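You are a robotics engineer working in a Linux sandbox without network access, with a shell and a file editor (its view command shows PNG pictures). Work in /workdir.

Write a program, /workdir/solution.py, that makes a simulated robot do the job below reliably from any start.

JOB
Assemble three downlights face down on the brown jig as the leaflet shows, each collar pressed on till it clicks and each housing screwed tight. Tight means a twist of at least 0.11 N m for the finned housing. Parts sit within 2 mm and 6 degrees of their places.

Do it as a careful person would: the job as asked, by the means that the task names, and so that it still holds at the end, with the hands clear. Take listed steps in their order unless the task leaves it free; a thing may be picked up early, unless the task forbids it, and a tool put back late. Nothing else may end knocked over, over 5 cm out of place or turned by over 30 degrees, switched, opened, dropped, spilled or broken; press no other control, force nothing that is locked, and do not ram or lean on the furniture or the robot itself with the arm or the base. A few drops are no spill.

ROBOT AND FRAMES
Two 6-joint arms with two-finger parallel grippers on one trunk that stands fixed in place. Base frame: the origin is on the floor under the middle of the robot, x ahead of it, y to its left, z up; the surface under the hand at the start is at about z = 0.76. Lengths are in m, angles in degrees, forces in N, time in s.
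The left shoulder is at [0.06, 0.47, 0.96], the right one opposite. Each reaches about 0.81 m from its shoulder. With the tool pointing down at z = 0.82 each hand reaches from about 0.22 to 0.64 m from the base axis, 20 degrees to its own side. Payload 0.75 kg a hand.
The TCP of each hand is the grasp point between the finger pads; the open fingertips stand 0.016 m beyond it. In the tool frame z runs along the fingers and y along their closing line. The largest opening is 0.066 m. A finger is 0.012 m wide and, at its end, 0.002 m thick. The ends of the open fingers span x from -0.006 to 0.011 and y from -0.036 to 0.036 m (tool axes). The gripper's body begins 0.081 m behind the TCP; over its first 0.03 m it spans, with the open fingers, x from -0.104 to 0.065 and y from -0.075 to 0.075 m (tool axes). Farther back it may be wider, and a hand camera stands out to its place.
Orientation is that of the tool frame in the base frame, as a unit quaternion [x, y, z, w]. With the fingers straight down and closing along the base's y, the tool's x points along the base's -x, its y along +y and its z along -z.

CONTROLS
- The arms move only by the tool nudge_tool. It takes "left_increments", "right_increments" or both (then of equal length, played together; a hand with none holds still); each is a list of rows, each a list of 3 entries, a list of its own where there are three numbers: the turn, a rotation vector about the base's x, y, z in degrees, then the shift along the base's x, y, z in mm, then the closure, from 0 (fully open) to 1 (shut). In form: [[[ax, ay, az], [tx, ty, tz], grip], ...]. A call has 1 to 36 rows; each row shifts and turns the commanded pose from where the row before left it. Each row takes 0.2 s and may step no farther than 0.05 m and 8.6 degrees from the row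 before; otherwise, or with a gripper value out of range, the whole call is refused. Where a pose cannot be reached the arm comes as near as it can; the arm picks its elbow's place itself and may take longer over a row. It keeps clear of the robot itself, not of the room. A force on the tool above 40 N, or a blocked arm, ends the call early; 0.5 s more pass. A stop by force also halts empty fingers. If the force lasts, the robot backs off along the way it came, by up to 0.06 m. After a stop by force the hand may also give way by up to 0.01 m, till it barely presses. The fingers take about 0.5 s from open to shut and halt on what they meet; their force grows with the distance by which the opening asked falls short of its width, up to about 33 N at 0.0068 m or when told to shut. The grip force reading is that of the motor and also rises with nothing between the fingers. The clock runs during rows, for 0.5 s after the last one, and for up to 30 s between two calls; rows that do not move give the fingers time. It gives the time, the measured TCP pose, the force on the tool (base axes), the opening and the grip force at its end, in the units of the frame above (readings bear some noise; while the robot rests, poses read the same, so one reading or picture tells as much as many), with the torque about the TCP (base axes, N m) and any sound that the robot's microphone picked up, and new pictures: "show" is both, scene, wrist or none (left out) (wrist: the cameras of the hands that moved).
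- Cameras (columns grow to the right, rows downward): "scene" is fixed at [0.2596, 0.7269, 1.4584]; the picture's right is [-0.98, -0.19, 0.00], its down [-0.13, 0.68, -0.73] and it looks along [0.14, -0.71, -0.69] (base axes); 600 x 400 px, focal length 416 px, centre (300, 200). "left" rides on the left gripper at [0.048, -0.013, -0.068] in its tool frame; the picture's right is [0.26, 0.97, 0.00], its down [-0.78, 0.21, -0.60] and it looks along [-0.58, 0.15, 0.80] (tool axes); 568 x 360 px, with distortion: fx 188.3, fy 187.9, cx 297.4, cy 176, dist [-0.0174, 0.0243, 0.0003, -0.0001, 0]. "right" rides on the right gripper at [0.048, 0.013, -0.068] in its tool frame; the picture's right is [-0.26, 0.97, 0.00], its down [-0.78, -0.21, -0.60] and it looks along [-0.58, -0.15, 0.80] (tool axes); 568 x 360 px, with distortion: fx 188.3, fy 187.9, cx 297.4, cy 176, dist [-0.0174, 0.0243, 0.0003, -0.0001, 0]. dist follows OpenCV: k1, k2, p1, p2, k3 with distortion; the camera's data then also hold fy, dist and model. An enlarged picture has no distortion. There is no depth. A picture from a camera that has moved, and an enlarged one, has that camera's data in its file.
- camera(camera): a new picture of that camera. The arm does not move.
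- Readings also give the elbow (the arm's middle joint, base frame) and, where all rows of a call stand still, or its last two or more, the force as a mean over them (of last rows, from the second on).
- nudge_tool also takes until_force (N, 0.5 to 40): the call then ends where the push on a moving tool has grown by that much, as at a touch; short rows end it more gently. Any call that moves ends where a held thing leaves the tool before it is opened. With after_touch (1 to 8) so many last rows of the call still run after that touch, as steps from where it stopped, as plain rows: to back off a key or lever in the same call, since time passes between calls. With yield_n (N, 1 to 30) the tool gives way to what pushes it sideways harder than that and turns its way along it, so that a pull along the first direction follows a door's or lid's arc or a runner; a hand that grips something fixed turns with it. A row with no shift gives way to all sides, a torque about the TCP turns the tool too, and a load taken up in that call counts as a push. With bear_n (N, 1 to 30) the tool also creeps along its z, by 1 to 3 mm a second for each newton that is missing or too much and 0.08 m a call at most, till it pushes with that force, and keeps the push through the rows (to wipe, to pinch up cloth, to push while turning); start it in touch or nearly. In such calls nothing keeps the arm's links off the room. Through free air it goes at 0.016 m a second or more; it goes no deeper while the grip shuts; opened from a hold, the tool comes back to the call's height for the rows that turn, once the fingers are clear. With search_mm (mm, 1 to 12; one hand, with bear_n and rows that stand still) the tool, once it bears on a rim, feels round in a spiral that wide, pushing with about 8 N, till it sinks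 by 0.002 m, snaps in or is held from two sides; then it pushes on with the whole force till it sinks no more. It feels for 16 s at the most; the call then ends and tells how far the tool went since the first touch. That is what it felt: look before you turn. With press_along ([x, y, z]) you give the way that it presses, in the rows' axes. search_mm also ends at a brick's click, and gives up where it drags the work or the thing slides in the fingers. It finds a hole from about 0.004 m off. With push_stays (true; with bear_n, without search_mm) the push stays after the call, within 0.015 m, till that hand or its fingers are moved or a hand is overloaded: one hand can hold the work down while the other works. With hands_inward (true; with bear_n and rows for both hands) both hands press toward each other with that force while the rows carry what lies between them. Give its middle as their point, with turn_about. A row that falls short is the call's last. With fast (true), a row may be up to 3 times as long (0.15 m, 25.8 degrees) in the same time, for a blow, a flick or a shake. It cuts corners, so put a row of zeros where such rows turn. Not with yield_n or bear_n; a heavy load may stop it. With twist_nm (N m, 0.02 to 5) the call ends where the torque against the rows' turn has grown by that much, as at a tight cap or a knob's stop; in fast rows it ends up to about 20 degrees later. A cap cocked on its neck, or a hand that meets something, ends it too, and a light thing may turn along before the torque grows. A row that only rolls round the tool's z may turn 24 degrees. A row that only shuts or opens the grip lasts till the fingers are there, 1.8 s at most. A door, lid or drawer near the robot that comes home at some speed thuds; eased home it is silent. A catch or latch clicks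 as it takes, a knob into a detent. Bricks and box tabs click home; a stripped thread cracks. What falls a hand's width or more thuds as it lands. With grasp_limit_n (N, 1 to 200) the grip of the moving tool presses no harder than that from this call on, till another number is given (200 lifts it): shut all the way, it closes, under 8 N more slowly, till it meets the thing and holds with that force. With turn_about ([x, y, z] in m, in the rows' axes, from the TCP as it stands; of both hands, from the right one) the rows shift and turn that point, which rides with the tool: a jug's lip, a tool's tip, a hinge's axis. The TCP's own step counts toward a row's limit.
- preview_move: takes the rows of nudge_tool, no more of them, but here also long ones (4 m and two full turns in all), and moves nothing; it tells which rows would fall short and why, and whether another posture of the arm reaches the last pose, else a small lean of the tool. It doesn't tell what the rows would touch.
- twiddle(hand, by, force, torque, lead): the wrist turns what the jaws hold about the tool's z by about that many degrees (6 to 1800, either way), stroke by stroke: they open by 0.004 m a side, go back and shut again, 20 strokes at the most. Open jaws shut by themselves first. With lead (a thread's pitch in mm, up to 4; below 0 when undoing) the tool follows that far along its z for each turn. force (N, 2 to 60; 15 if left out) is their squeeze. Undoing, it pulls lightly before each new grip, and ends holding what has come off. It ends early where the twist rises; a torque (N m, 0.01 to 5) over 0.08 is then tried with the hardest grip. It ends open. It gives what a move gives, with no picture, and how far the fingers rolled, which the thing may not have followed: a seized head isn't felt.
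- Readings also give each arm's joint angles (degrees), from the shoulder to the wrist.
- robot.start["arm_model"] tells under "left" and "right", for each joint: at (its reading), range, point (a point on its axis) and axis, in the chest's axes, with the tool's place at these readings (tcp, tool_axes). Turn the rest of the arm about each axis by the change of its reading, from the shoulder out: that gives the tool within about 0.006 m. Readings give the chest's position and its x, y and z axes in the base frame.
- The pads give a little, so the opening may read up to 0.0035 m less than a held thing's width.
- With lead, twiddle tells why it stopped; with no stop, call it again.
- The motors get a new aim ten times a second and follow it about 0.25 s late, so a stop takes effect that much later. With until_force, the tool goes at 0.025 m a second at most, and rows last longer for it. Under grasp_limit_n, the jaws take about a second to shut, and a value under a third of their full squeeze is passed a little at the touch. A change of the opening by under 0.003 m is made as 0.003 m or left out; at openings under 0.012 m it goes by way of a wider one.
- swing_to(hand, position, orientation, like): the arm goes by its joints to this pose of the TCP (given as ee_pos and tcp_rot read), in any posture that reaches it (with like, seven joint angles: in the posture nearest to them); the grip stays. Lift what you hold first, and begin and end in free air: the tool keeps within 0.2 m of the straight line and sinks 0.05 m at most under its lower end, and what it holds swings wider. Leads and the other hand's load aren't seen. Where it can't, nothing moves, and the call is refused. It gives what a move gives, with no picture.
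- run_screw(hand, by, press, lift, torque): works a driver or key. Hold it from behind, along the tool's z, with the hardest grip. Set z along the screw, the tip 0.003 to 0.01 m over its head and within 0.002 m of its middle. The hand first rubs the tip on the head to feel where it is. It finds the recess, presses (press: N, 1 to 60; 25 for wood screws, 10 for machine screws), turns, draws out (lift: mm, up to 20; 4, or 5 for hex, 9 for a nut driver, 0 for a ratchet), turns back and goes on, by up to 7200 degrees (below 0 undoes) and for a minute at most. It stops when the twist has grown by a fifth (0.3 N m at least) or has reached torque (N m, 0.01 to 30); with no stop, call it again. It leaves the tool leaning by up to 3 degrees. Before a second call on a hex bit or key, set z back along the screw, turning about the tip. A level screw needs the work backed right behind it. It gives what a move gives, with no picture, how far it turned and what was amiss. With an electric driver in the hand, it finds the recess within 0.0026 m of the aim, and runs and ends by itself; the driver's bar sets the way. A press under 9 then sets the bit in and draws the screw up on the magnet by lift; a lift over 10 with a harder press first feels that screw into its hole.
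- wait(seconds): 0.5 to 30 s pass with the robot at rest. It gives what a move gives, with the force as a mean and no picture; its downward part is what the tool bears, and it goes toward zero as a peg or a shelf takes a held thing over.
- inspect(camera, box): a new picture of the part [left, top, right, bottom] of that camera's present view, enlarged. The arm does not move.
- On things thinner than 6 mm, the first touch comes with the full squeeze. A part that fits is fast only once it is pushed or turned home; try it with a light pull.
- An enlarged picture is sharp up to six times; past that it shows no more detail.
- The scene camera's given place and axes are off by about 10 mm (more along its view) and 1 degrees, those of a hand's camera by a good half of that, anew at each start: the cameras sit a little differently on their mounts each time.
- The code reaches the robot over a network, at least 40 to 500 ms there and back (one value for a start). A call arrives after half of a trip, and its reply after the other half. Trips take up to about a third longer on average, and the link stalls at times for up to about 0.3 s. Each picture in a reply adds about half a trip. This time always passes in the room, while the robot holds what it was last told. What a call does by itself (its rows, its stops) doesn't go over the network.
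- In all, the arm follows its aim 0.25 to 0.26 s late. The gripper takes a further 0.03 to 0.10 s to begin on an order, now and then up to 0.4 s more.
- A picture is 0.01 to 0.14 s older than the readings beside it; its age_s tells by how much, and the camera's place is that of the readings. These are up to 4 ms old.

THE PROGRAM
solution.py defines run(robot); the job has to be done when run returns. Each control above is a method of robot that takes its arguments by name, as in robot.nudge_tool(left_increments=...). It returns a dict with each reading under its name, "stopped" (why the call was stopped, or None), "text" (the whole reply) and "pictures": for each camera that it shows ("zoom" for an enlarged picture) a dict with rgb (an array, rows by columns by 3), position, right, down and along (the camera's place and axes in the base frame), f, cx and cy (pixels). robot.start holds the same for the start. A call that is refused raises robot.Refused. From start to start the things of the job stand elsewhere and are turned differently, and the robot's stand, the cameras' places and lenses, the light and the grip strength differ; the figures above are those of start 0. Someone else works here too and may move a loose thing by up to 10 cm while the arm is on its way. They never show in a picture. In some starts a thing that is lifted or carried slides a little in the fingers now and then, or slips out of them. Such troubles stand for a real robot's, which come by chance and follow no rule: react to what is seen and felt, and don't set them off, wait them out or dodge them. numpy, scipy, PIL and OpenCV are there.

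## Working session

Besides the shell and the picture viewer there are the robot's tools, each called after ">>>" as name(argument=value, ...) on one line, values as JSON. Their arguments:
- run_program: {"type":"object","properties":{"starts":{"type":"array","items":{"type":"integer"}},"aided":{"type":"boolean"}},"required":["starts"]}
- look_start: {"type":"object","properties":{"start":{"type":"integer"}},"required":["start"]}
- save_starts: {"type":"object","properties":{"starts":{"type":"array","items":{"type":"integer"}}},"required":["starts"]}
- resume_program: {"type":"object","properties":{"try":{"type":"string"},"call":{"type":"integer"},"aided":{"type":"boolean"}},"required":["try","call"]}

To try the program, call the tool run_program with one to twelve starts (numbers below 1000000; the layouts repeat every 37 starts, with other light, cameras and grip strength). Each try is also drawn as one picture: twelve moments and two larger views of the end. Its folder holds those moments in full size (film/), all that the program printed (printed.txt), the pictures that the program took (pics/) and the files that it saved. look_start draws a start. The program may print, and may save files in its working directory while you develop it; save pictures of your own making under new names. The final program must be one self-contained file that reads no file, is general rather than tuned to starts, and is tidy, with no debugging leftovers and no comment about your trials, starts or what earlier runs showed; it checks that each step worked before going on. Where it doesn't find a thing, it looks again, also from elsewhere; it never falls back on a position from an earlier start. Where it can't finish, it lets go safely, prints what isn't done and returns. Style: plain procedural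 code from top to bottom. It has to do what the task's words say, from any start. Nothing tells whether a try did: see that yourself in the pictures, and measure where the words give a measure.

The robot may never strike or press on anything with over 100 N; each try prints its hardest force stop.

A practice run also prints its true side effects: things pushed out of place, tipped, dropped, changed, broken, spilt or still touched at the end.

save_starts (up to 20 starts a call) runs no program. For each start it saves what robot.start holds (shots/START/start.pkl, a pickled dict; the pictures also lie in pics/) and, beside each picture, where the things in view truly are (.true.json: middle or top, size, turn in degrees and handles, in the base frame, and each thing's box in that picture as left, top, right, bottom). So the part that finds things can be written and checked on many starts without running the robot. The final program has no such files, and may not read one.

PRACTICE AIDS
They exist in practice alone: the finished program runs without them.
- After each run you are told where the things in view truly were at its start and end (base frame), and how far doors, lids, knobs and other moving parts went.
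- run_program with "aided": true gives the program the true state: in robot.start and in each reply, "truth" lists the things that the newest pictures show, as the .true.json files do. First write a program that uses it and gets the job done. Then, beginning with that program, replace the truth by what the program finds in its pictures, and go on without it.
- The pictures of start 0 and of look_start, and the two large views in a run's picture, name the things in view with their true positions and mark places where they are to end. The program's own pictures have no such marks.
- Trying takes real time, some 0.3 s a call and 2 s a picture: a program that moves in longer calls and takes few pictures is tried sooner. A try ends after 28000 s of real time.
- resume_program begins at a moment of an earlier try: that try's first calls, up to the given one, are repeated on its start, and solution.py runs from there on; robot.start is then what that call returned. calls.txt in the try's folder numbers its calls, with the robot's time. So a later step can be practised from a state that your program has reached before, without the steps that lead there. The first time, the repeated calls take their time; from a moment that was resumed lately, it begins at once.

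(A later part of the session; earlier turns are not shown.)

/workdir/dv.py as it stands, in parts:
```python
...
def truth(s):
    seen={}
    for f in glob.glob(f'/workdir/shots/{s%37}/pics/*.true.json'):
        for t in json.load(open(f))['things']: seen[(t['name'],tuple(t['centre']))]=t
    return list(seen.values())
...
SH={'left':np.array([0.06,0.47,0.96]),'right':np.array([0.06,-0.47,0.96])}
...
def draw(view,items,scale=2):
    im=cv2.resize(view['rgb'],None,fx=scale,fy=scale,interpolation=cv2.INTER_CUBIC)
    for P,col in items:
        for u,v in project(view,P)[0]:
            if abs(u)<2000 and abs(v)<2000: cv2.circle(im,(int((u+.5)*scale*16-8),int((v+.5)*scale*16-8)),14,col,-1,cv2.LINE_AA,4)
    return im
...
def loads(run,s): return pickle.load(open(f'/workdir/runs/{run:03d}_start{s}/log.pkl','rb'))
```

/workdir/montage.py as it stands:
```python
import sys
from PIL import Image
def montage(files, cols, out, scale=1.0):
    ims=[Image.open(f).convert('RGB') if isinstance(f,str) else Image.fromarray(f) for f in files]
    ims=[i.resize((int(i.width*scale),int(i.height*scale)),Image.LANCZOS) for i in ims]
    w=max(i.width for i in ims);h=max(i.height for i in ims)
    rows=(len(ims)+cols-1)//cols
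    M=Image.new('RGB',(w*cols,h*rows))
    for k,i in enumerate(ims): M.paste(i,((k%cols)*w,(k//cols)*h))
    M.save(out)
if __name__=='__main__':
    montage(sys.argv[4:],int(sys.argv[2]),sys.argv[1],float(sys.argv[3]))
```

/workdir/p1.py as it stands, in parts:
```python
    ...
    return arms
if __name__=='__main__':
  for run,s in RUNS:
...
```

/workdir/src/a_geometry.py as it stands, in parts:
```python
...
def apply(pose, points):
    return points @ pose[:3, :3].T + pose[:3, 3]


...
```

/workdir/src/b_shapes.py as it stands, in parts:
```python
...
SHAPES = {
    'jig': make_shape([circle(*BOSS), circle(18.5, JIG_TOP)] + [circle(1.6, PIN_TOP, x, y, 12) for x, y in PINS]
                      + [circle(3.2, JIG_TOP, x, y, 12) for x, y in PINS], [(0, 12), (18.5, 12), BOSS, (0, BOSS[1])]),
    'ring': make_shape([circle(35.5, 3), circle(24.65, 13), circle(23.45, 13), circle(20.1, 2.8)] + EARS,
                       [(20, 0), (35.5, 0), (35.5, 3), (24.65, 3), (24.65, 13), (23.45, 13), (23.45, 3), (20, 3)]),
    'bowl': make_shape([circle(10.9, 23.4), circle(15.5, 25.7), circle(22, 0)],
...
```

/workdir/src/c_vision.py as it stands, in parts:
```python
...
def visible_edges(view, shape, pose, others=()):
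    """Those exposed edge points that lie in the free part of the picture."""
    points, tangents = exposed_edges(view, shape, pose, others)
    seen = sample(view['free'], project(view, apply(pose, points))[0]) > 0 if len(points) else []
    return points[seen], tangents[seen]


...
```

```bash
cd /workdir; cut -c1-220 runs/031_start14/printed.txt | grep -v "^     " | grep -v "^   stroke " | head -220
```

```text
left 20 [0.5 0.4 0.5 0.4 0.4 0.3 0.6 0.6 0.2 0.5] [ 0.81  0.26 -0.54 -1.79 -1.73  1.73] [-1.94 16.33  0.48] [ 2.45  1.22 -1.19  0.08 -0.35 -0.27]
right 20 [0.6 0.8 0.5 0.6 0.4 0.5 0.9 0.9 0.3 0.4] [ 0.67  0.35 -0.32 -2.04  1.13 -4.62] [ 9.99 16.73  1.58] [ 2.7  -4.86  6.5   0.46  0.34 -0.17]
leaflet 0.75 [0.14 0.2  0.  ]
found ring 0.77 [0.45 0.22 0.76]
found ring 0.73 [0.31 0.23 0.76]
found ring 0.72 [0.33 0.45 0.76]
found housing 0.75 [ 0.34 -0.37  0.76]
found housing 0.71 [ 0.48 -0.35  0.76]
found housing 0.7 [ 0.73 -0.28  0.76]
found bowl 0.91 [0.28 0.06 0.76]
found bowl 0.9 [0.5  0.41 0.76]
found bowl 0.89 [0.51 0.51 0.76]
found collar 0.85 [ 0.35 -0.2   0.76]
found collar 0.82 [ 0.51 -0.25  0.76]
found collar 0.82 [ 0.37 -0.29  0.76]
found led 0.93 [ 0.44 -0.29  0.76]
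found led 0.93 [ 0.57 -0.27  0.76]
found led 0.89 [ 0.56 -0.01  0.76]
found lens 0.97 [ 0.29 -0.18  0.76]
found lens 0.96 [0.39 0.33 0.76]
found lens 0.96 [ 0.35 -0.03  0.76]
ring 1 [0.33 0.45 0.76] left 2.4 10.0 -50.0 0.0 None t=130.3 call=93 cpu=46
   width 0.049 [-0.7   0.5  -0.41 -0.08  0.24 -0.17]
   aim [ 0.1   1.34 33.2 ]
   aim [ 1.03 -1.18 21.6 ]
   down [0.31 0.03 0.47]
   seen [ 0.84 -0.15  0.18] rin(470,90,12-25,t0,y91)
   after [ 1.09  0.31 -0.52] [ 0.22 -0.16] rin(470,90,12-25,t0,y91)
ring -1 [0.45 0.22 0.76] left 6.3 -29.999999999999996 -70.0 0.0 [ 0.27 -0.02  0.76] t=185.2 call=110 cpu=47
   width 0.0488 [-0.15 -0.13 -0.27  0.18 -0.15 -0.07]
ring -1 [ 0.27 -0.02  0.76] right 2.5 100.0 50.0 0.0 None t=208.0 call=124 cpu=48
   width 0.0485 [-0.18  0.1  -0.26 -0.06  0.09  0.14]
   aim [ 0.08 -1.68 32.5 ]
   aim [-0.82 -1.81 19.83]
   down [0.38 0.56 0.73]
   seen [0.45 0.68 0.68] rin(470,-140,12-25,t0,y-91)
   after [0.58 0.4  0.36] [0.31 0.13] rin(470,-140,12-25,t0,y-90)
ring 0 [0.31 0.23 0.76] left 7.0 -110.0 -50.0 21.0 None t=239.3 call=142 cpu=49
   width 0.0485 [-0.18  0.54 -0.49  0.14 -0.14  0.19]
   aim [ 1.25  0.87 32.52]
   aim [ 1.   -0.36 24.23]
   down [ 1.29 -0.18  0.08]
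   seen [1.18 0.06 0.7 ] rin(470,-24,12-25,t0,y90)
   after [-0.23  0.17  0.68] [-0.02  0.04] rin(470,-25,12-25,t0,y90)
bowl -1 [0.28 0.06 0.76] right 0.0 70.0 40.0 0.0 None t=269.8 call=160 cpu=50
   width 0.0306 [-0.31  0.51 -1.5   0.05  0.04 -0.01]
   aim [ 0.61  1.73 28.42]
   aim [ 0.44 -0.89 14.04]
   down [0.04 0.05 1.43]
   seen [-0.11  0.16  1.18] rin(471,-140,12-25,t0,y-90) bow(471,-140,15-41,t0)
   after [-0.74  0.02  0.78] [0.51 0.13] rin(471,-140,12-25,t0,y-90) bow(470,-140,15-41,t0)
bowl 1 [0.5  0.41 0.76] left 0.1 -10.0 -40.0 0.0 None t=301.5 call=179 cpu=51
   width 0.0308 [-0.38 -0.27 -0.18 -0.01  0.03  0.02]
   aim [-1.39  1.42 24.08]
   aim [-0.11  0.44 12.67]
   down [-0.06 -0.6   0.77]
   seen [ 0.23 -0.43  0.45] rin(470,90,12-25,t0,y91) bow(471,90,15-41,t0)
   after [-0.04 -0.33  0.86] [-0.47 -0.41] rin(470,90,12-25,t0,y91) bow(470,90,15-41,t0)
bowl 0 [0.51 0.51 0.76] left 3.7 40.0 -50.0 21.0 None t=329.9 call=198 cpu=52
   width 0.0311 [ 0.55 -0.29  0.02  0.17 -0.21  0.02]
   aim [ 0.49 -0.35 24.26]
   aim [-0.25  0.24 14.17]
   down [ 0.79 -0.93  0.67]
   seen [ 0.42 -0.29  0.64] rin(470,-25,12-25,t0,y90) bow(470,-25,15-41,t0)
   after [0.21 0.04 0.94] [ 0.28 -0.31] rin(470,-25,12-25,t0,y90) bow(470,-25,15-41,t0)
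lens -1 [ 0.29 -0.18  0.76] right 0.0 50.0 40.0 0.0 None t=358.7 call=216 cpu=54
   width 0.0255 [ 0.01 -0.48  0.13 -0.13  0.07  0.  ]
   aim [-0.63 -1.32 18.49]
   aim [-0.63 -0.57  6.87]
   down [1.41 0.78 3.03]
   seen [1.69 0.64 3.45] rin(471,-140,12-25,t0,y-90) bow(471,-140,15-41,t0) len(473,-139,40-52,t3)
   aim [ 2.56  1.75 14.08]
   aim [-0.66 -1.12  6.87]
   down [0.12 0.12 0.99]
   seen [-0.19 -0.11  0.91] rin(471,-140,12-25,t0,y-90) bow(471,-140,15-41,t0) len(471,-140,38-49,t0)
   after [-0.37 -0.22  1.02] [-0.25 -0.24] rin(471,-140,12-25,t0,y-90) bow(470,-140,15-41,t0) len(471,-140,38-49,t0)
lens 1 [0.39 0.33 0.76] left 0.2 -20.0 -40.0 0.0 None t=393.6 call=240 cpu=55
   width 0.0253 [-0.47  0.19 -1.1   0.1   0.07 -0.13]
   aim [-1.09  1.48 18.19]
   aim [ 0.07 -0.09  6.51]
   down [ 0.3  -0.23  0.6 ]
   seen [-0.16  0.01  0.64] rin(470,90,12-25,t0,y91) bow(471,89,15-41,t0) len(471,89,38-49,t0)
   after [-0.88 -0.35  1.25] [-0.42  0.09] rin(470,90,12-25,t0,y91) bow(470,90,15-41,t0) len(471,89,38-49,t0)
lens 0 [ 0.35 -0.03  0.76] right 1.3 59.99999999999999 50.0 8.0 None t=419.9 call=258 cpu=56
   width 0.0253 [-0.11  0.52 -1.14  0.18  0.28  0.1 ]
   aim [-0.48 -1.02 19.5 ]
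   aim [0.34 0.98 9.14]
   down [-0.43  1.22  1.97]
   seen [0.51 1.17 0.34] rin(470,-25,12-25,t0,y90) bow(470,-25,15-41,t0) len(471,-24,38-51,t5)
   after [-1.23 -1.53  1.  ] [-0.23 -0.37] rin(470,-25,12-25,t0,y90) bow(470,-25,15-41,t0) len(470,-26,38-49,t0)
collar -1 [ 0.35 -0.2   0.76] right 0.0 40.0 40.0 0.0 None t=447.0 call=276 cpu=59
   width 0.0368 [-1.07 -0.32 -1.1  -0.23  0.23  0.07]
   aim [-0.12 -1.24 28.41]
   aim [ 0.15  0.36 18.57]
   down [0.18 0.57 0.24]
   seen [1.57 1.56 0.24] rin(471,-140,12-25,t0,y-90) bow(471,-140,15-41,t0) len(471,-139,38-49,t0) col(471,-140,35-58,t0)
   HEARD heard: snap
   press 20 ['heard: snap'] [ 0.48 -0.12  0.79]
   after [ 2.76  1.75 -6.  ] [-0.18  0.08] rin(471,-140,12-25,t0,y-90) bow(470,-140,15-41,t0) len(470,-140,38-49,t0) col(470,-140,34-57,t0)
collar 0 [ 0.51 -0.25  0.76] right 1.3 29.999999999999996 50.0 8.0 None t=475.7 call=295 cpu=60
   width 0.0373 [-0.77  0.6  -1.36  0.23  0.04  0.26]
   aim [ 0.59 -0.93 29.  ]
   aim [-2.88 -2.49 15.26]
   down [ 0.2   0.03 -0.23]
   seen [ 0.56  0.5  -0.54] rin(470,-25,12-25,t0,y90) bow(471,-24,15-41,t1) len(470,-25,39-49,t1) col(471,-24,35-59,t2)
   press 20 [] [ 0.48 -0.    0.79]
   press 26 [] [0.49 0.01 0.78]
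   STOPPED stopped in row 10 (right hand): the force on the tool passed its limit at 43 N (the readings are from after the stop); the commanded pose is now the measured one
   press 30 [] [0.5  0.01 0.78]
   after [ 14.32  23.74 -14.91] [-0.93  0.27] rin(470,-24,12-25,t0,y89) bow(470,-25,15-41,t0) len(470,-25,38-49,t0) col(470,-25,35-58,t0)
collar 1 [ 0.37 -0.29  0.76] right 4.6 29.999999999999996 59.99999999999999 0.0 [0.31 0.03 0.76] t=511.2 call=318 cpu=61
   width 0.0361 [ 0.5   0.32  0.2   0.09 -0.06  0.28]
collar 1 [0.31 0.02 0.76] left 0.2 -59.99999999999999 -40.0 0.0 None t=532.8 call=331 cpu=62
   width 0.0361 [-0.17 -0.12 -1.09  0.05  0.12  0.12]
   aim [-0.3   2.36 28.68]
   aim [ 3.93 -1.19 18.32]
   down [ 0.76 -0.3   0.31]
   seen [-1.58  0.88 -0.17] rin(470,90,12-25,t0,y91) bow(471,90,15-41,t0) len(471,89,38-49,t0) col(471,89,35-59,t1)
   HEARD heard: snap
   press 20 ['heard: snap'] [0.48 0.1  0.79]
   after [-1.65  0.78 -2.25] [-0.93  0.17] rin(471,90,12-25,t0,y90) bow(470,90,15-41,t0) len(470,90,38-49,t0) col(470,90,34-57,t0)
led -1 [ 0.57 -0.27  0.76] right 0.0 20.0 40.0 0.0 None t=565.8 call=351 cpu=64
   width 0.0288 [-0.53  0.39 -0.8  -0.05  0.05 -0.09]
   aim [ 0.67 -0.67 19.54]
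   aim [1.98 0.63 9.41]
   down [3.47 2.09 7.47]
   seen [2.8  1.74 7.51] rin(471,-140,12-25,t0,y-90) bow(471,-140,15-41,t0) col(471,-139,34-57,t0) mod(475,-137,51-69,t13)
   aim [ 0.41  2.27 14.13]
   aim [ 1.97 -0.72  8.06]
   down [3.94 1.84 7.26]
   seen [3.01 1.42 7.77] rin(471,-140,12-25,t0,y-90) bow(472,-139,14-43,t3) col(473,-138,33-59,t3) mod(476,-137,50-69,t13)
   aim [ 4.76  2.93 12.94]
   aim [-0.09 -1.67  8.78]
   down [3.33 0.91 5.93]
   seen [2.92 1.47 5.8 ] rin(471,-140,12-25,t0,y-90) bow(472,-139,14-44,t4) col(473,-138,33-60,t4) mod(475,-138,51-64,t4)
   aim [-1.83  0.39 11.56]
   aim [-1.93 -2.36  8.31]
   down [1.22 0.57 6.19]
   seen [1.72 1.26 5.19] rin(471,-140,12-25,t0,y-90) bow(473,-138,13-46,t6) col(474,-137,33-62,t7) mod(476,-136,51-65,t7)
   after [ 5.05  2.12 13.68] [ 0.3  -0.09] rin(471,-140,12-25,t0,y-90) bow(470,-140,15-41,t0) col(470,-140,34-57,t0) mod(476,-135,50-69,t14)
led 0 [ 0.44 -0.29  0.76] right 3.7 -29.999999999999996 59.99999999999999 21.0 None t=615.6 call=388 cpu=67
   width 0.029 [-0.34 -0.06 -1.05  0.02  0.    0.01]
   aim [-1.41  0.54 21.72]
   aim [ 1.45  1.78 14.25]
   down [ 1.35  0.45 -4.23]
   seen [ 1.35  0.45 -4.23] mod(487,-2,21-56,t47)
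   after [-2.84 -3.22 -9.59] [-0.21 -0.6 ] rin(470,-26,12-25,t0,y90) bow(470,-25,15-41,t0) len(470,-24,38-49,t0) col(470,-25,35-58,t0)
led 1 [ 0.56 -0.01  0.76] right 12.5 59.99999999999999 29.999999999999996 27.0 [0.27 0.06 0.76] t=643.2 call=406 cpu=69
   width 0.029 [-0.78 -0.97 -1.31 -0.31  0.33  0.05]
led 1 [0.27 0.06 0.77] left 0.3 -59.99999999999999 -40.0 0.0 None t=664.5 call=420 cpu=69
found led 0.93 [0.27 0.06 0.76]
led 1 [0.27 0.06 0.76] left 0.3 -59.99999999999999 -40.0 0.0 None t=694.1 call=437 cpu=71
   width 0.0285 [-0.63 -0.3  -0.47 -0.04  0.08 -0.06]
   aim [-0.03  0.11 19.86]
   aim [-0.61 -0.61  7.66]
   down [-0.49 -0.16  1.15]
   seen [-0.3   0.59  1.33] rin(471,90,12-25,t0,y90) bow(470,89,15-41,t0) len(471,89,38-49,t0) col(470,89,34-57,t0) mod(470,89,52-61,t0)
   after [-0.9   0.67  1.39] [-0.82 -0.05] rin(471,90,12-25,t0,y90) bow(471,90,15-41,t0) len(471,90,38-49,t0) col(471,90,34-57,t0) mod(471,90,52-61,t0)
housing 0 [ 0.48 -0.35  0.76] right 1.6 40.0 50.0 14.999999999999998 None t=722.4 call=455 cpu=72
   width 0.0529 [ 0.68  0.24  0.04  0.07 -0.07 -0.09]
   aim [-1.41 -0.4  52.31]
   aim [-0.43  0.12 11.4 ]
   down [0.33 0.93 1.71]
   seen [-0.59 -0.02  1.57] rin(470,-24,12-25,t0,y90) bow(470,-25,15-41,t0) col(471,-24,35-58,t0) hou(471,-24,19-81,t0,y-180)
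   after [-0.43 -0.33  2.3 ] [-0.74 -0.61] rin(470,-25,12-25,t0,y90) bow(470,-25,15-41,t0) col(470,-25,35-58,t0) hou(470,-25,19-81,t0,y-180)
   strokes right 21.0 110.0 119.99999999999999
   STOPPED stopped in row 14 (right hand): the torque grew by the amount asked; the commanded pose is now the measured one
   STOPPED stopped in row 3 (right hand): the torque grew by the amount asked; the commanded pose is now the measured one
housing 1 [ 0.34 -0.37  0.76] right 4.3 20.0 59.99999999999999 0.0 [0.31 0.03 0.76] t=876.3 call=524 cpu=74
   width 0.0527 [ 0.04 -0.38 -0.7  -0.1  -0.11 -0.09]
housing 1 [0.31 0.02 0.76] left 0.3 -59.99999999999999 -40.0 0.0 None t=901.1 call=538 cpu=75
   width 0.0529 [-0.03  0.13  0.58 -0.21 -0.13  0.03]
   aim [ 1.61 -0.82 51.4 ]
   aim [-1.13  1.14  8.83]
   down [-0.44  0.92  1.9 ]
   seen [-0.16  0.4   2.  ] rin(471,90,12-25,t0,y90) bow(471,90,15-41,t0) len(471,89,38-49,t0) col(471,90,34-57,t0) hou(471,90,19-81,t0,y179) mod(471,90,52-62,t0)
   after [-0.57  0.23  2.94] [-0.78  0.29] rin(471,90,12-25,t0,y90) bow(470,90,15-41,t0) len(470,90,38-49,t0) col(470,90,34-57,t0) hou(471,90,19-81,t0,y179) mod(470,90,52-61,t0)
   strokes left 8.0 20.0 119.99999999999999
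   STOPPED stopped in row 17 (left hand): the torque grew by the amount asked; the commanded pose is now the measured one
   STOPPED stopped in row 3 (left hand): the torque grew by the amount asked; the commanded pose is now the measured one
housing -1 [ 0.73 -0.28  0.76] right 7.4 10.0 0.0 32.0 None t=1052.3 call=607 cpu=77
   width 0.0529 [ 1.45  0.52  2.3   0.09 -0.2   0.34]
   aim [-2.33 -0.06 50.51]
   aim [-1.2  -0.54 10.89]
   down [0.01 0.01 0.87]
   seen [-0.86  0.13  0.48] rin(471,-140,12-25,t0,y-90) bow(471,-140,15-41,t0) col(471,-140,34-57,t0) hou(471,-140,19-81,t0,y-110) mod(475,-136,56-66,t1)
   after [-0.58 -0.08  0.49] [-0.51 -0.06] rin(470,-140,12-25,t0,y-90) bow(470,-140,15-41,t0) col(470,-140,34-57,t0) hou(470,-140,19-81,t0,y-110) mod(474,-136,56-66,t1)
   strokes right 0.0 100.0 119.99999999999999
   STOPPED stopped in row 4 (right hand): the torque grew by the amount asked; the commanded pose is now the measured one
   STOPPED stopped in row 3 (right hand): the torque grew by the amount asked; the commanded pose is now the measured one
```

View /workdir/runs/031_start14/film.png

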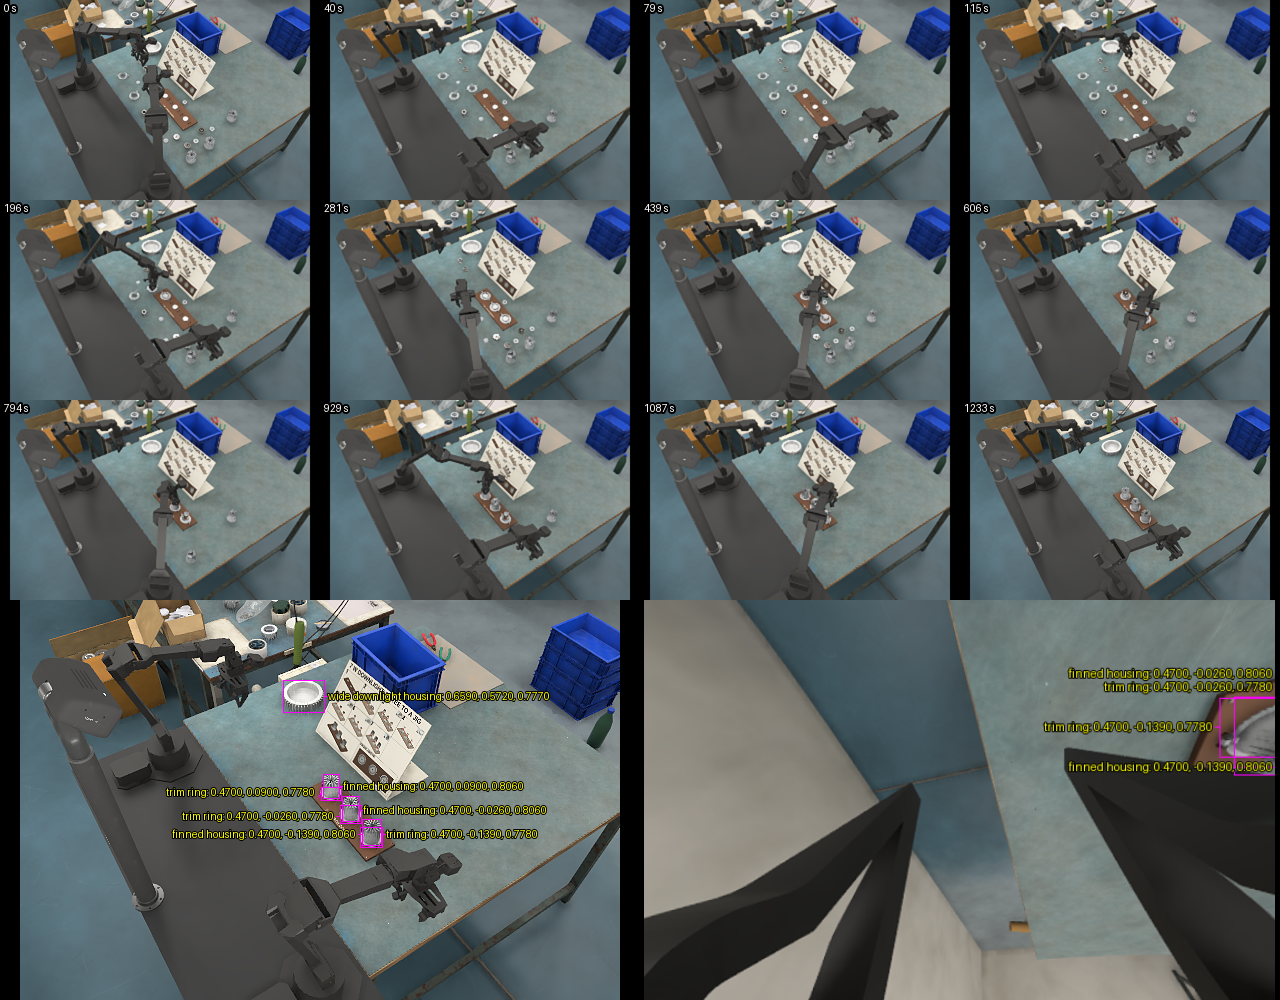

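```bash
cd /workdir; cat > lv.py <<'E'
"""view logged fits: lv.py run start kind tag[,tag] [first] [n]"""
from dv import *
def entries(run,s):
    L=loads(run,s); out=[]; T=None
    for e in L:
        if e[0]=='truth': T=e[1]
        if e[0]=='locate': out.append(dict(tag=e[1],kind=e[2],view=e[3],guess=e[4],slack=e[5],others=e[6],fit=e[7],truth=T,run=run,s=s))
    return out
def show(E,cols=4,scale=0.75,overlay=True,out='v/a.png',pose=lambda e:e['fit']['pose']):
    ims=[]
    for e in E:
        v=e['view']; P=pose(e)
        pts=visible_edges(v,SHAPES[e['kind']],P)[0] if overlay else np.zeros((0,3))
        im=draw(v,[(apply(P,pts),(255,0,0))] if len(pts) else [],1)
        im=np.ascontiguousarray(im[::-1,::-1])
        cv2.putText(im,f"{e['tag']} {e['kind']} {e['fit']['share']:.2f}",(5,20),0,0.6,(255,255,0),2); ims.append(im)
    montage(ims,cols,out,scale)
if __name__=='__main__':
    a=sys.argv
    E=[e for e in entries(int(a[1]),int(a[2])) if e['kind']==a[3] and e['tag'] in a[4].split(',')]
    print(len(E)); f=int(a[5]) if len(a)>5 else 0; n=int(a[6]) if len(a)>6 else 12; st=int(a[7]) if len(a)>7 else 1
    show(E[f::st][:n],3,1.0)
E
python3 lv.py 31 14 collar fetch,held,after,base 0 12 3
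```

```text
39
```

View /workdir/v/a.png

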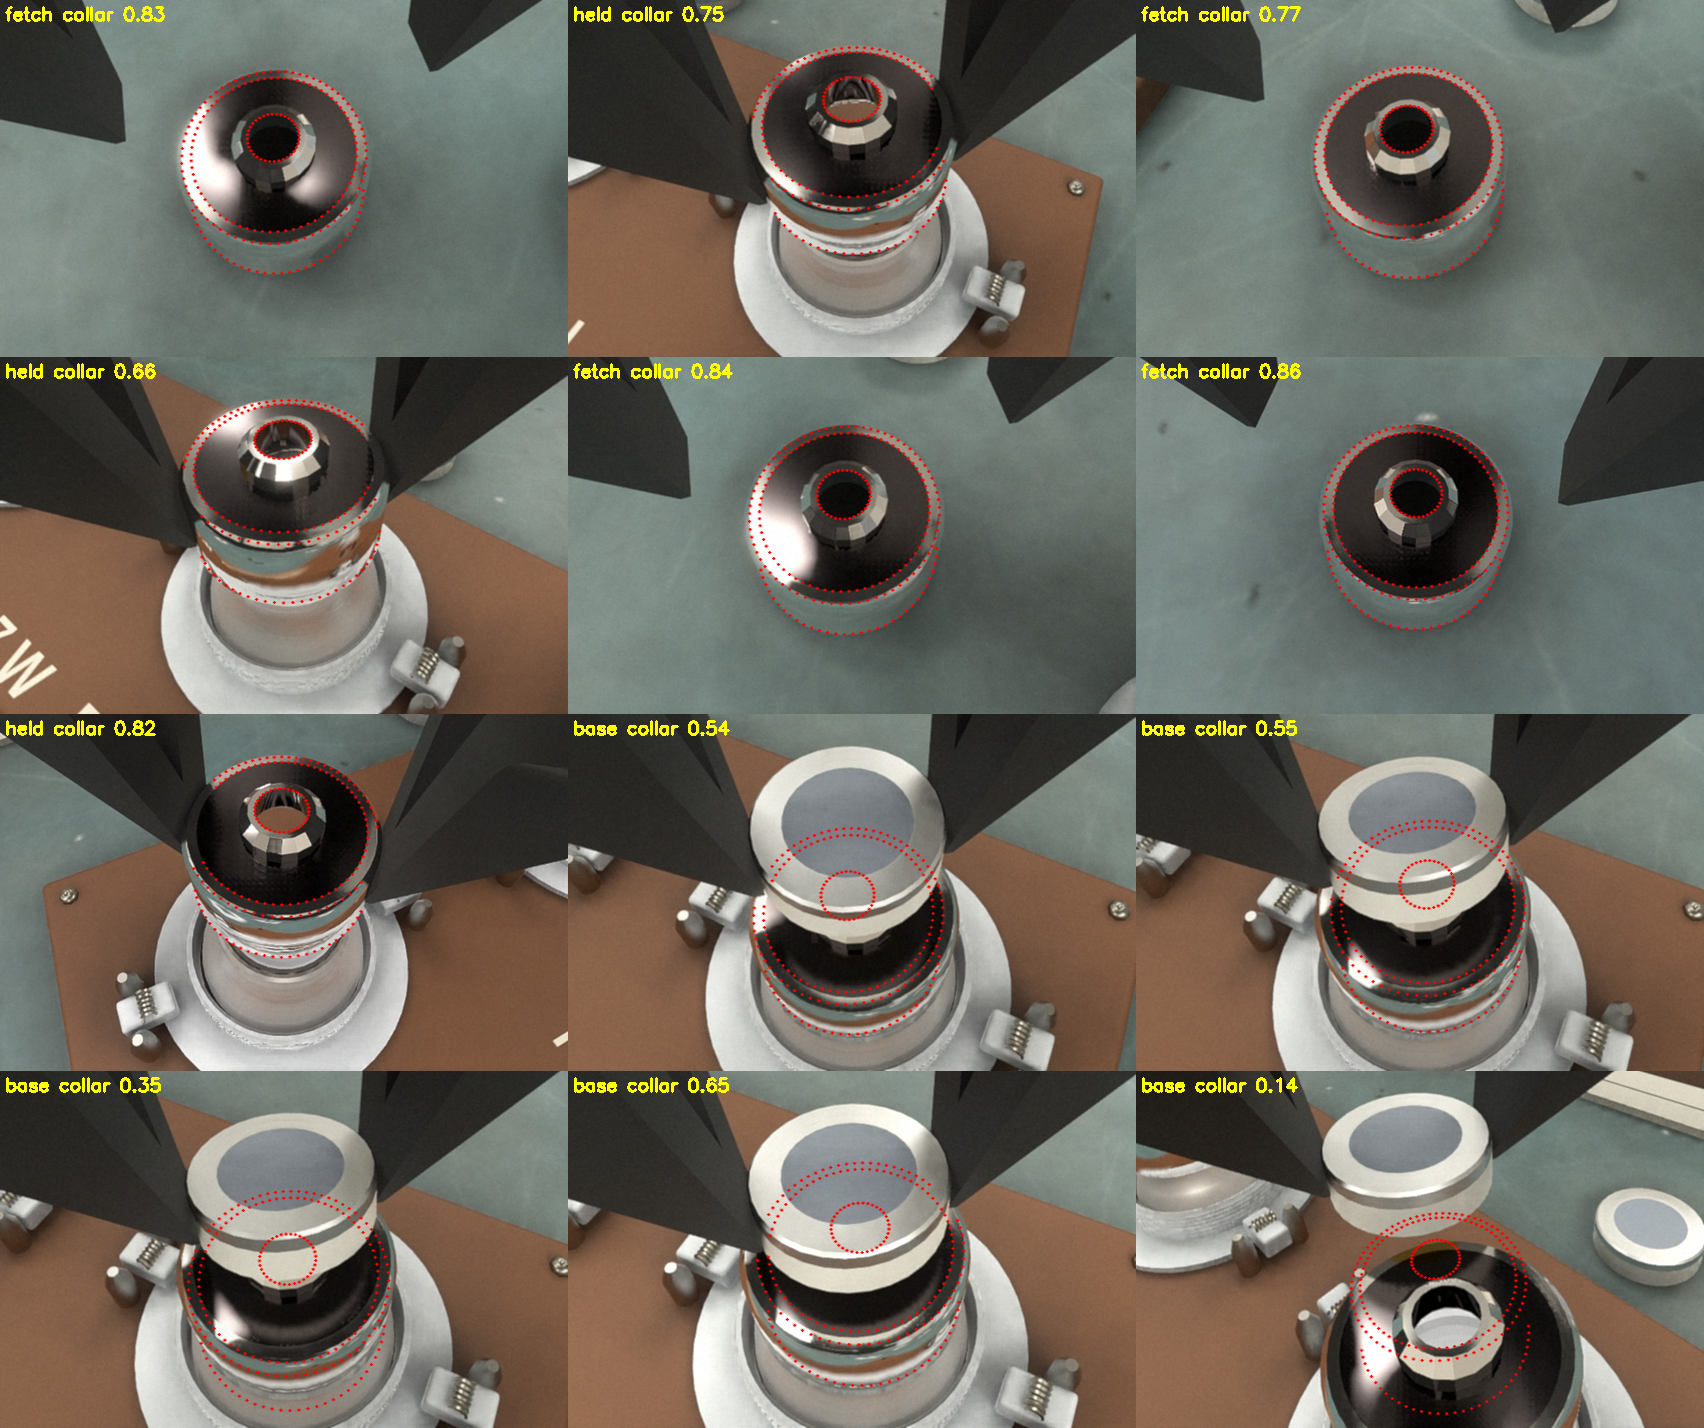

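```bash
cd /workdir; cat > p4.py <<'E'
from dv import *
R=[]
for s in range(20):
    for t in truth(s):
        c=np.array(t['centre']); D=min(np.linalg.norm(c[:2]-SH[h][:2]) for h in SH); R.append((D,s,t['name'],c[:2]))
R.sort(key=lambda r:-r[0])
for r in R[:22]: print(round(r[0],3),r[1:],)
print(len(R)); print([ (round(r[0],3),r[1]) for r in R[-6:]])
E
python3 p4.py; python3 lv.py 31 14 ring fetch,held,after,base,afterbase 0 12 5; cp v/a.png v/b.png;  python3 lv.py 31 14 jig base,afterbase 0 6 2
```

```text
0.726 (10, 'led module', array([ 0.617, -0.004]))
0.722 (11, 'small collar', array([ 0.632, -0.029]))
0.706 (7, 'finned housing', array([ 0.719, -0.218]))
0.694 (3, 'led module', array([ 0.665, -0.129]))
0.691 (13, 'finned housing', array([ 0.743, -0.366]))
0.687 (14, 'finned housing', array([ 0.724, -0.293]))
0.686 (7, 'led module', array([ 0.665, -0.147]))
0.681 (0, 'led module', array([ 0.556, -0.003]))
0.681 (6, 'finned housing', array([ 0.669, -0.165]))
0.676 (15, 'led module', array([ 0.552, -0.006]))
0.67 (8, 'small bowl', array([ 0.575, -0.041]))
0.665 (14, 'led module', array([ 0.552, -0.022]))
0.665 (4, 'led module', array([ 0.582, -0.058]))
0.661 (18, 'finned housing', array([ 0.713, -0.367]))
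0.66 (10, 'finned housing', array([ 0.598, -0.087]))
0.647 (19, 'led module', array([0.56 , 0.059]))
0.64 (18, 'small collar', array([ 0.64 , -0.199]))
0.638 (3, 'small collar', array([ 0.64 , -0.205]))
0.636 (0, 'small collar', array([ 0.654, -0.243]))
0.634 (12, 'finned housing', array([ 0.575, -0.1  ]))
0.631 (0, 'small collar', array([ 0.593, -0.132]))
0.629 (6, 'small collar', array([ 0.68 , -0.362]))
319
[(np.float64(0.231), 2), (np.float64(0.229), 13), (np.float64(0.22), 11), (np.float64(0.218), 16), (np.float64(0.217), 0), (np.float64(0.188), 1)]
45
12
```

View /workdir/v/b.png

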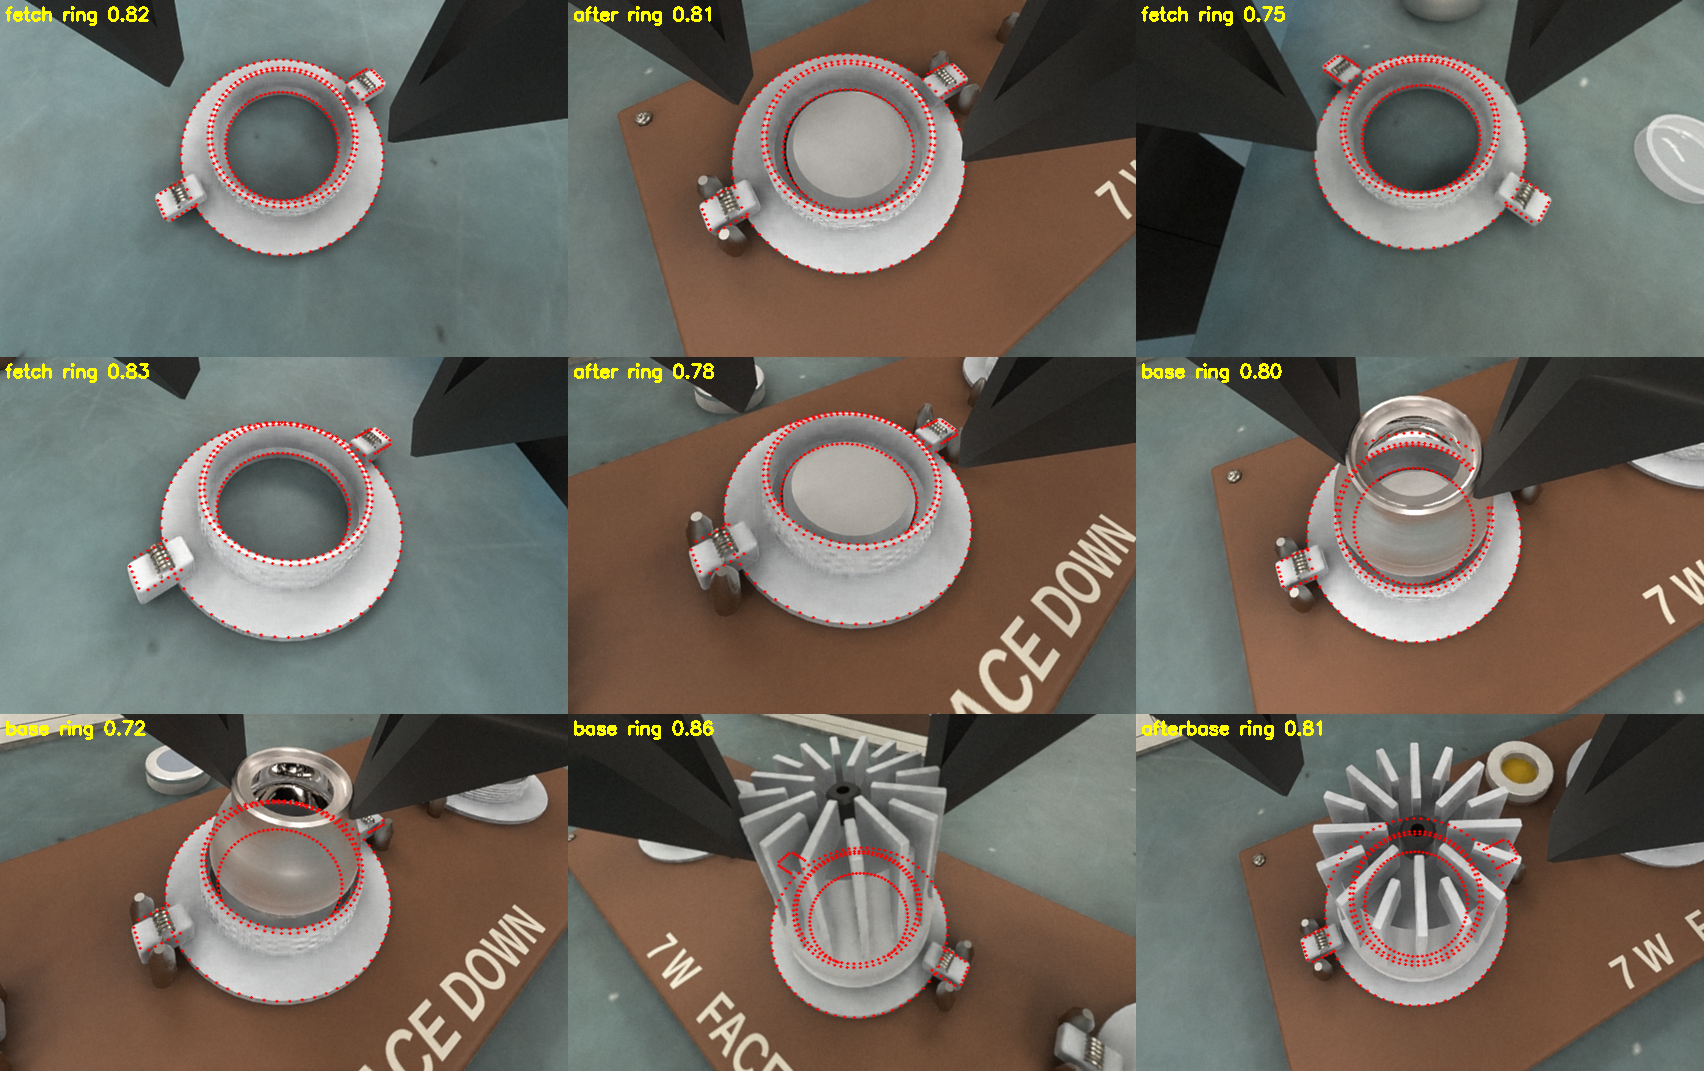

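View /workdir/v/a.png

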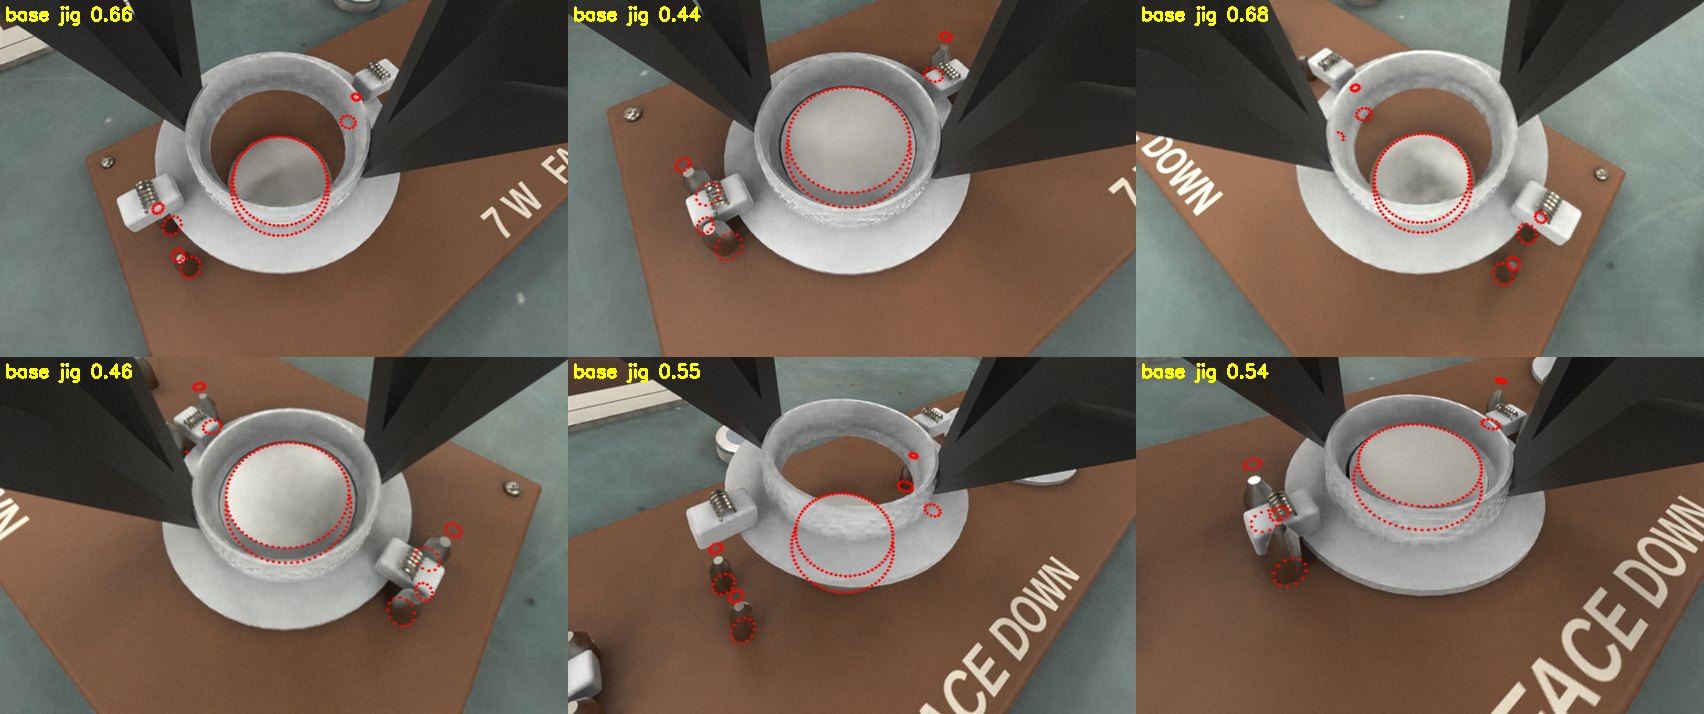

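```bash
cd /workdir; grep -n -A22 "^led 1 \[ 0.56" runs/031_start14/printed.txt | cut -c1-200; python3 lv.py 31 14 led fetch,held,after 18 12 1
```

```text
318:led 1 [ 0.56 -0.01  0.76] right 12.5 59.99999999999999 29.999999999999996 27.0 [0.27 0.06 0.76] t=643.2 call=406 cpu=69
319-     fetch led 0.76 [-0.77  0.23  1.21  0.27 -0.2   0.  ]
320-     fetch led 0.73 [-0.04  0.01 -0.01  0.29 -0.21 -0.  ]
321-   width 0.029 [-0.78 -0.97 -1.31 -0.31  0.33  0.05]
322-     held led 0.77 [ 0.22 -0.27  0.11  0.55 -0.44  0.  ]
323-led 1 [0.27 0.06 0.77] left 0.3 -59.99999999999999 -40.0 0.0 None t=664.5 call=420 cpu=69
324-     fetch led 0.22 [-1.34  0.9  -0.41  0.08  0.09 -0.  ]
325-found led 0.93 [0.27 0.06 0.76]
326-led 1 [0.27 0.06 0.76] left 0.3 -59.99999999999999 -40.0 0.0 None t=694.1 call=437 cpu=71
327-     fetch led 0.58 [-0.87  0.13  2.25 -0.03  0.01 -0.  ]
328-     fetch led 0.66 [-0.36 -0.21  0.12 -0.07 -0.03 -0.  ]
329-   width 0.0285 [-0.63 -0.3  -0.47 -0.04  0.08 -0.06]
330-     held led 0.79 [ 0.2  -0.33  0.68 -0.07 -0.03 -0.01]
331-     base collar 0.76 [-0.42 -0.21  0.09  0.11  0.16 -0.  ]
332-   aim [-0.03  0.11 19.86]
333-     held led 0.79 [-0.19  0.18  0.23  0.09 -0.07 -0.01]
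334-     base collar 0.8 [ 0.01 -0.01  0.08 -0.01 -0.12 -0.  ]
335-   aim [-0.61 -0.61  7.66]
336-   down [-0.49 -0.16  1.15]
337-     held led 0.77 [-0.27 -0.35  0.34  0.03 -0.21 -0.01]
338-     base collar 0.55 [-0.05 -0.81 -0.26 -0.1   0.05 -0.  ]
339-   seen [-0.3   0.59  1.33] rin(471,90,12-25,t0,y90) bow(470,89,15-41,t0) len(471,89,38-49,t0) col(470,89,34-57,t0) mod(470,89,52-61,t0)
340-     after led 0.8 [-0.26 -0.18  0.51  0.05 -0.82 -0.01]
31
```

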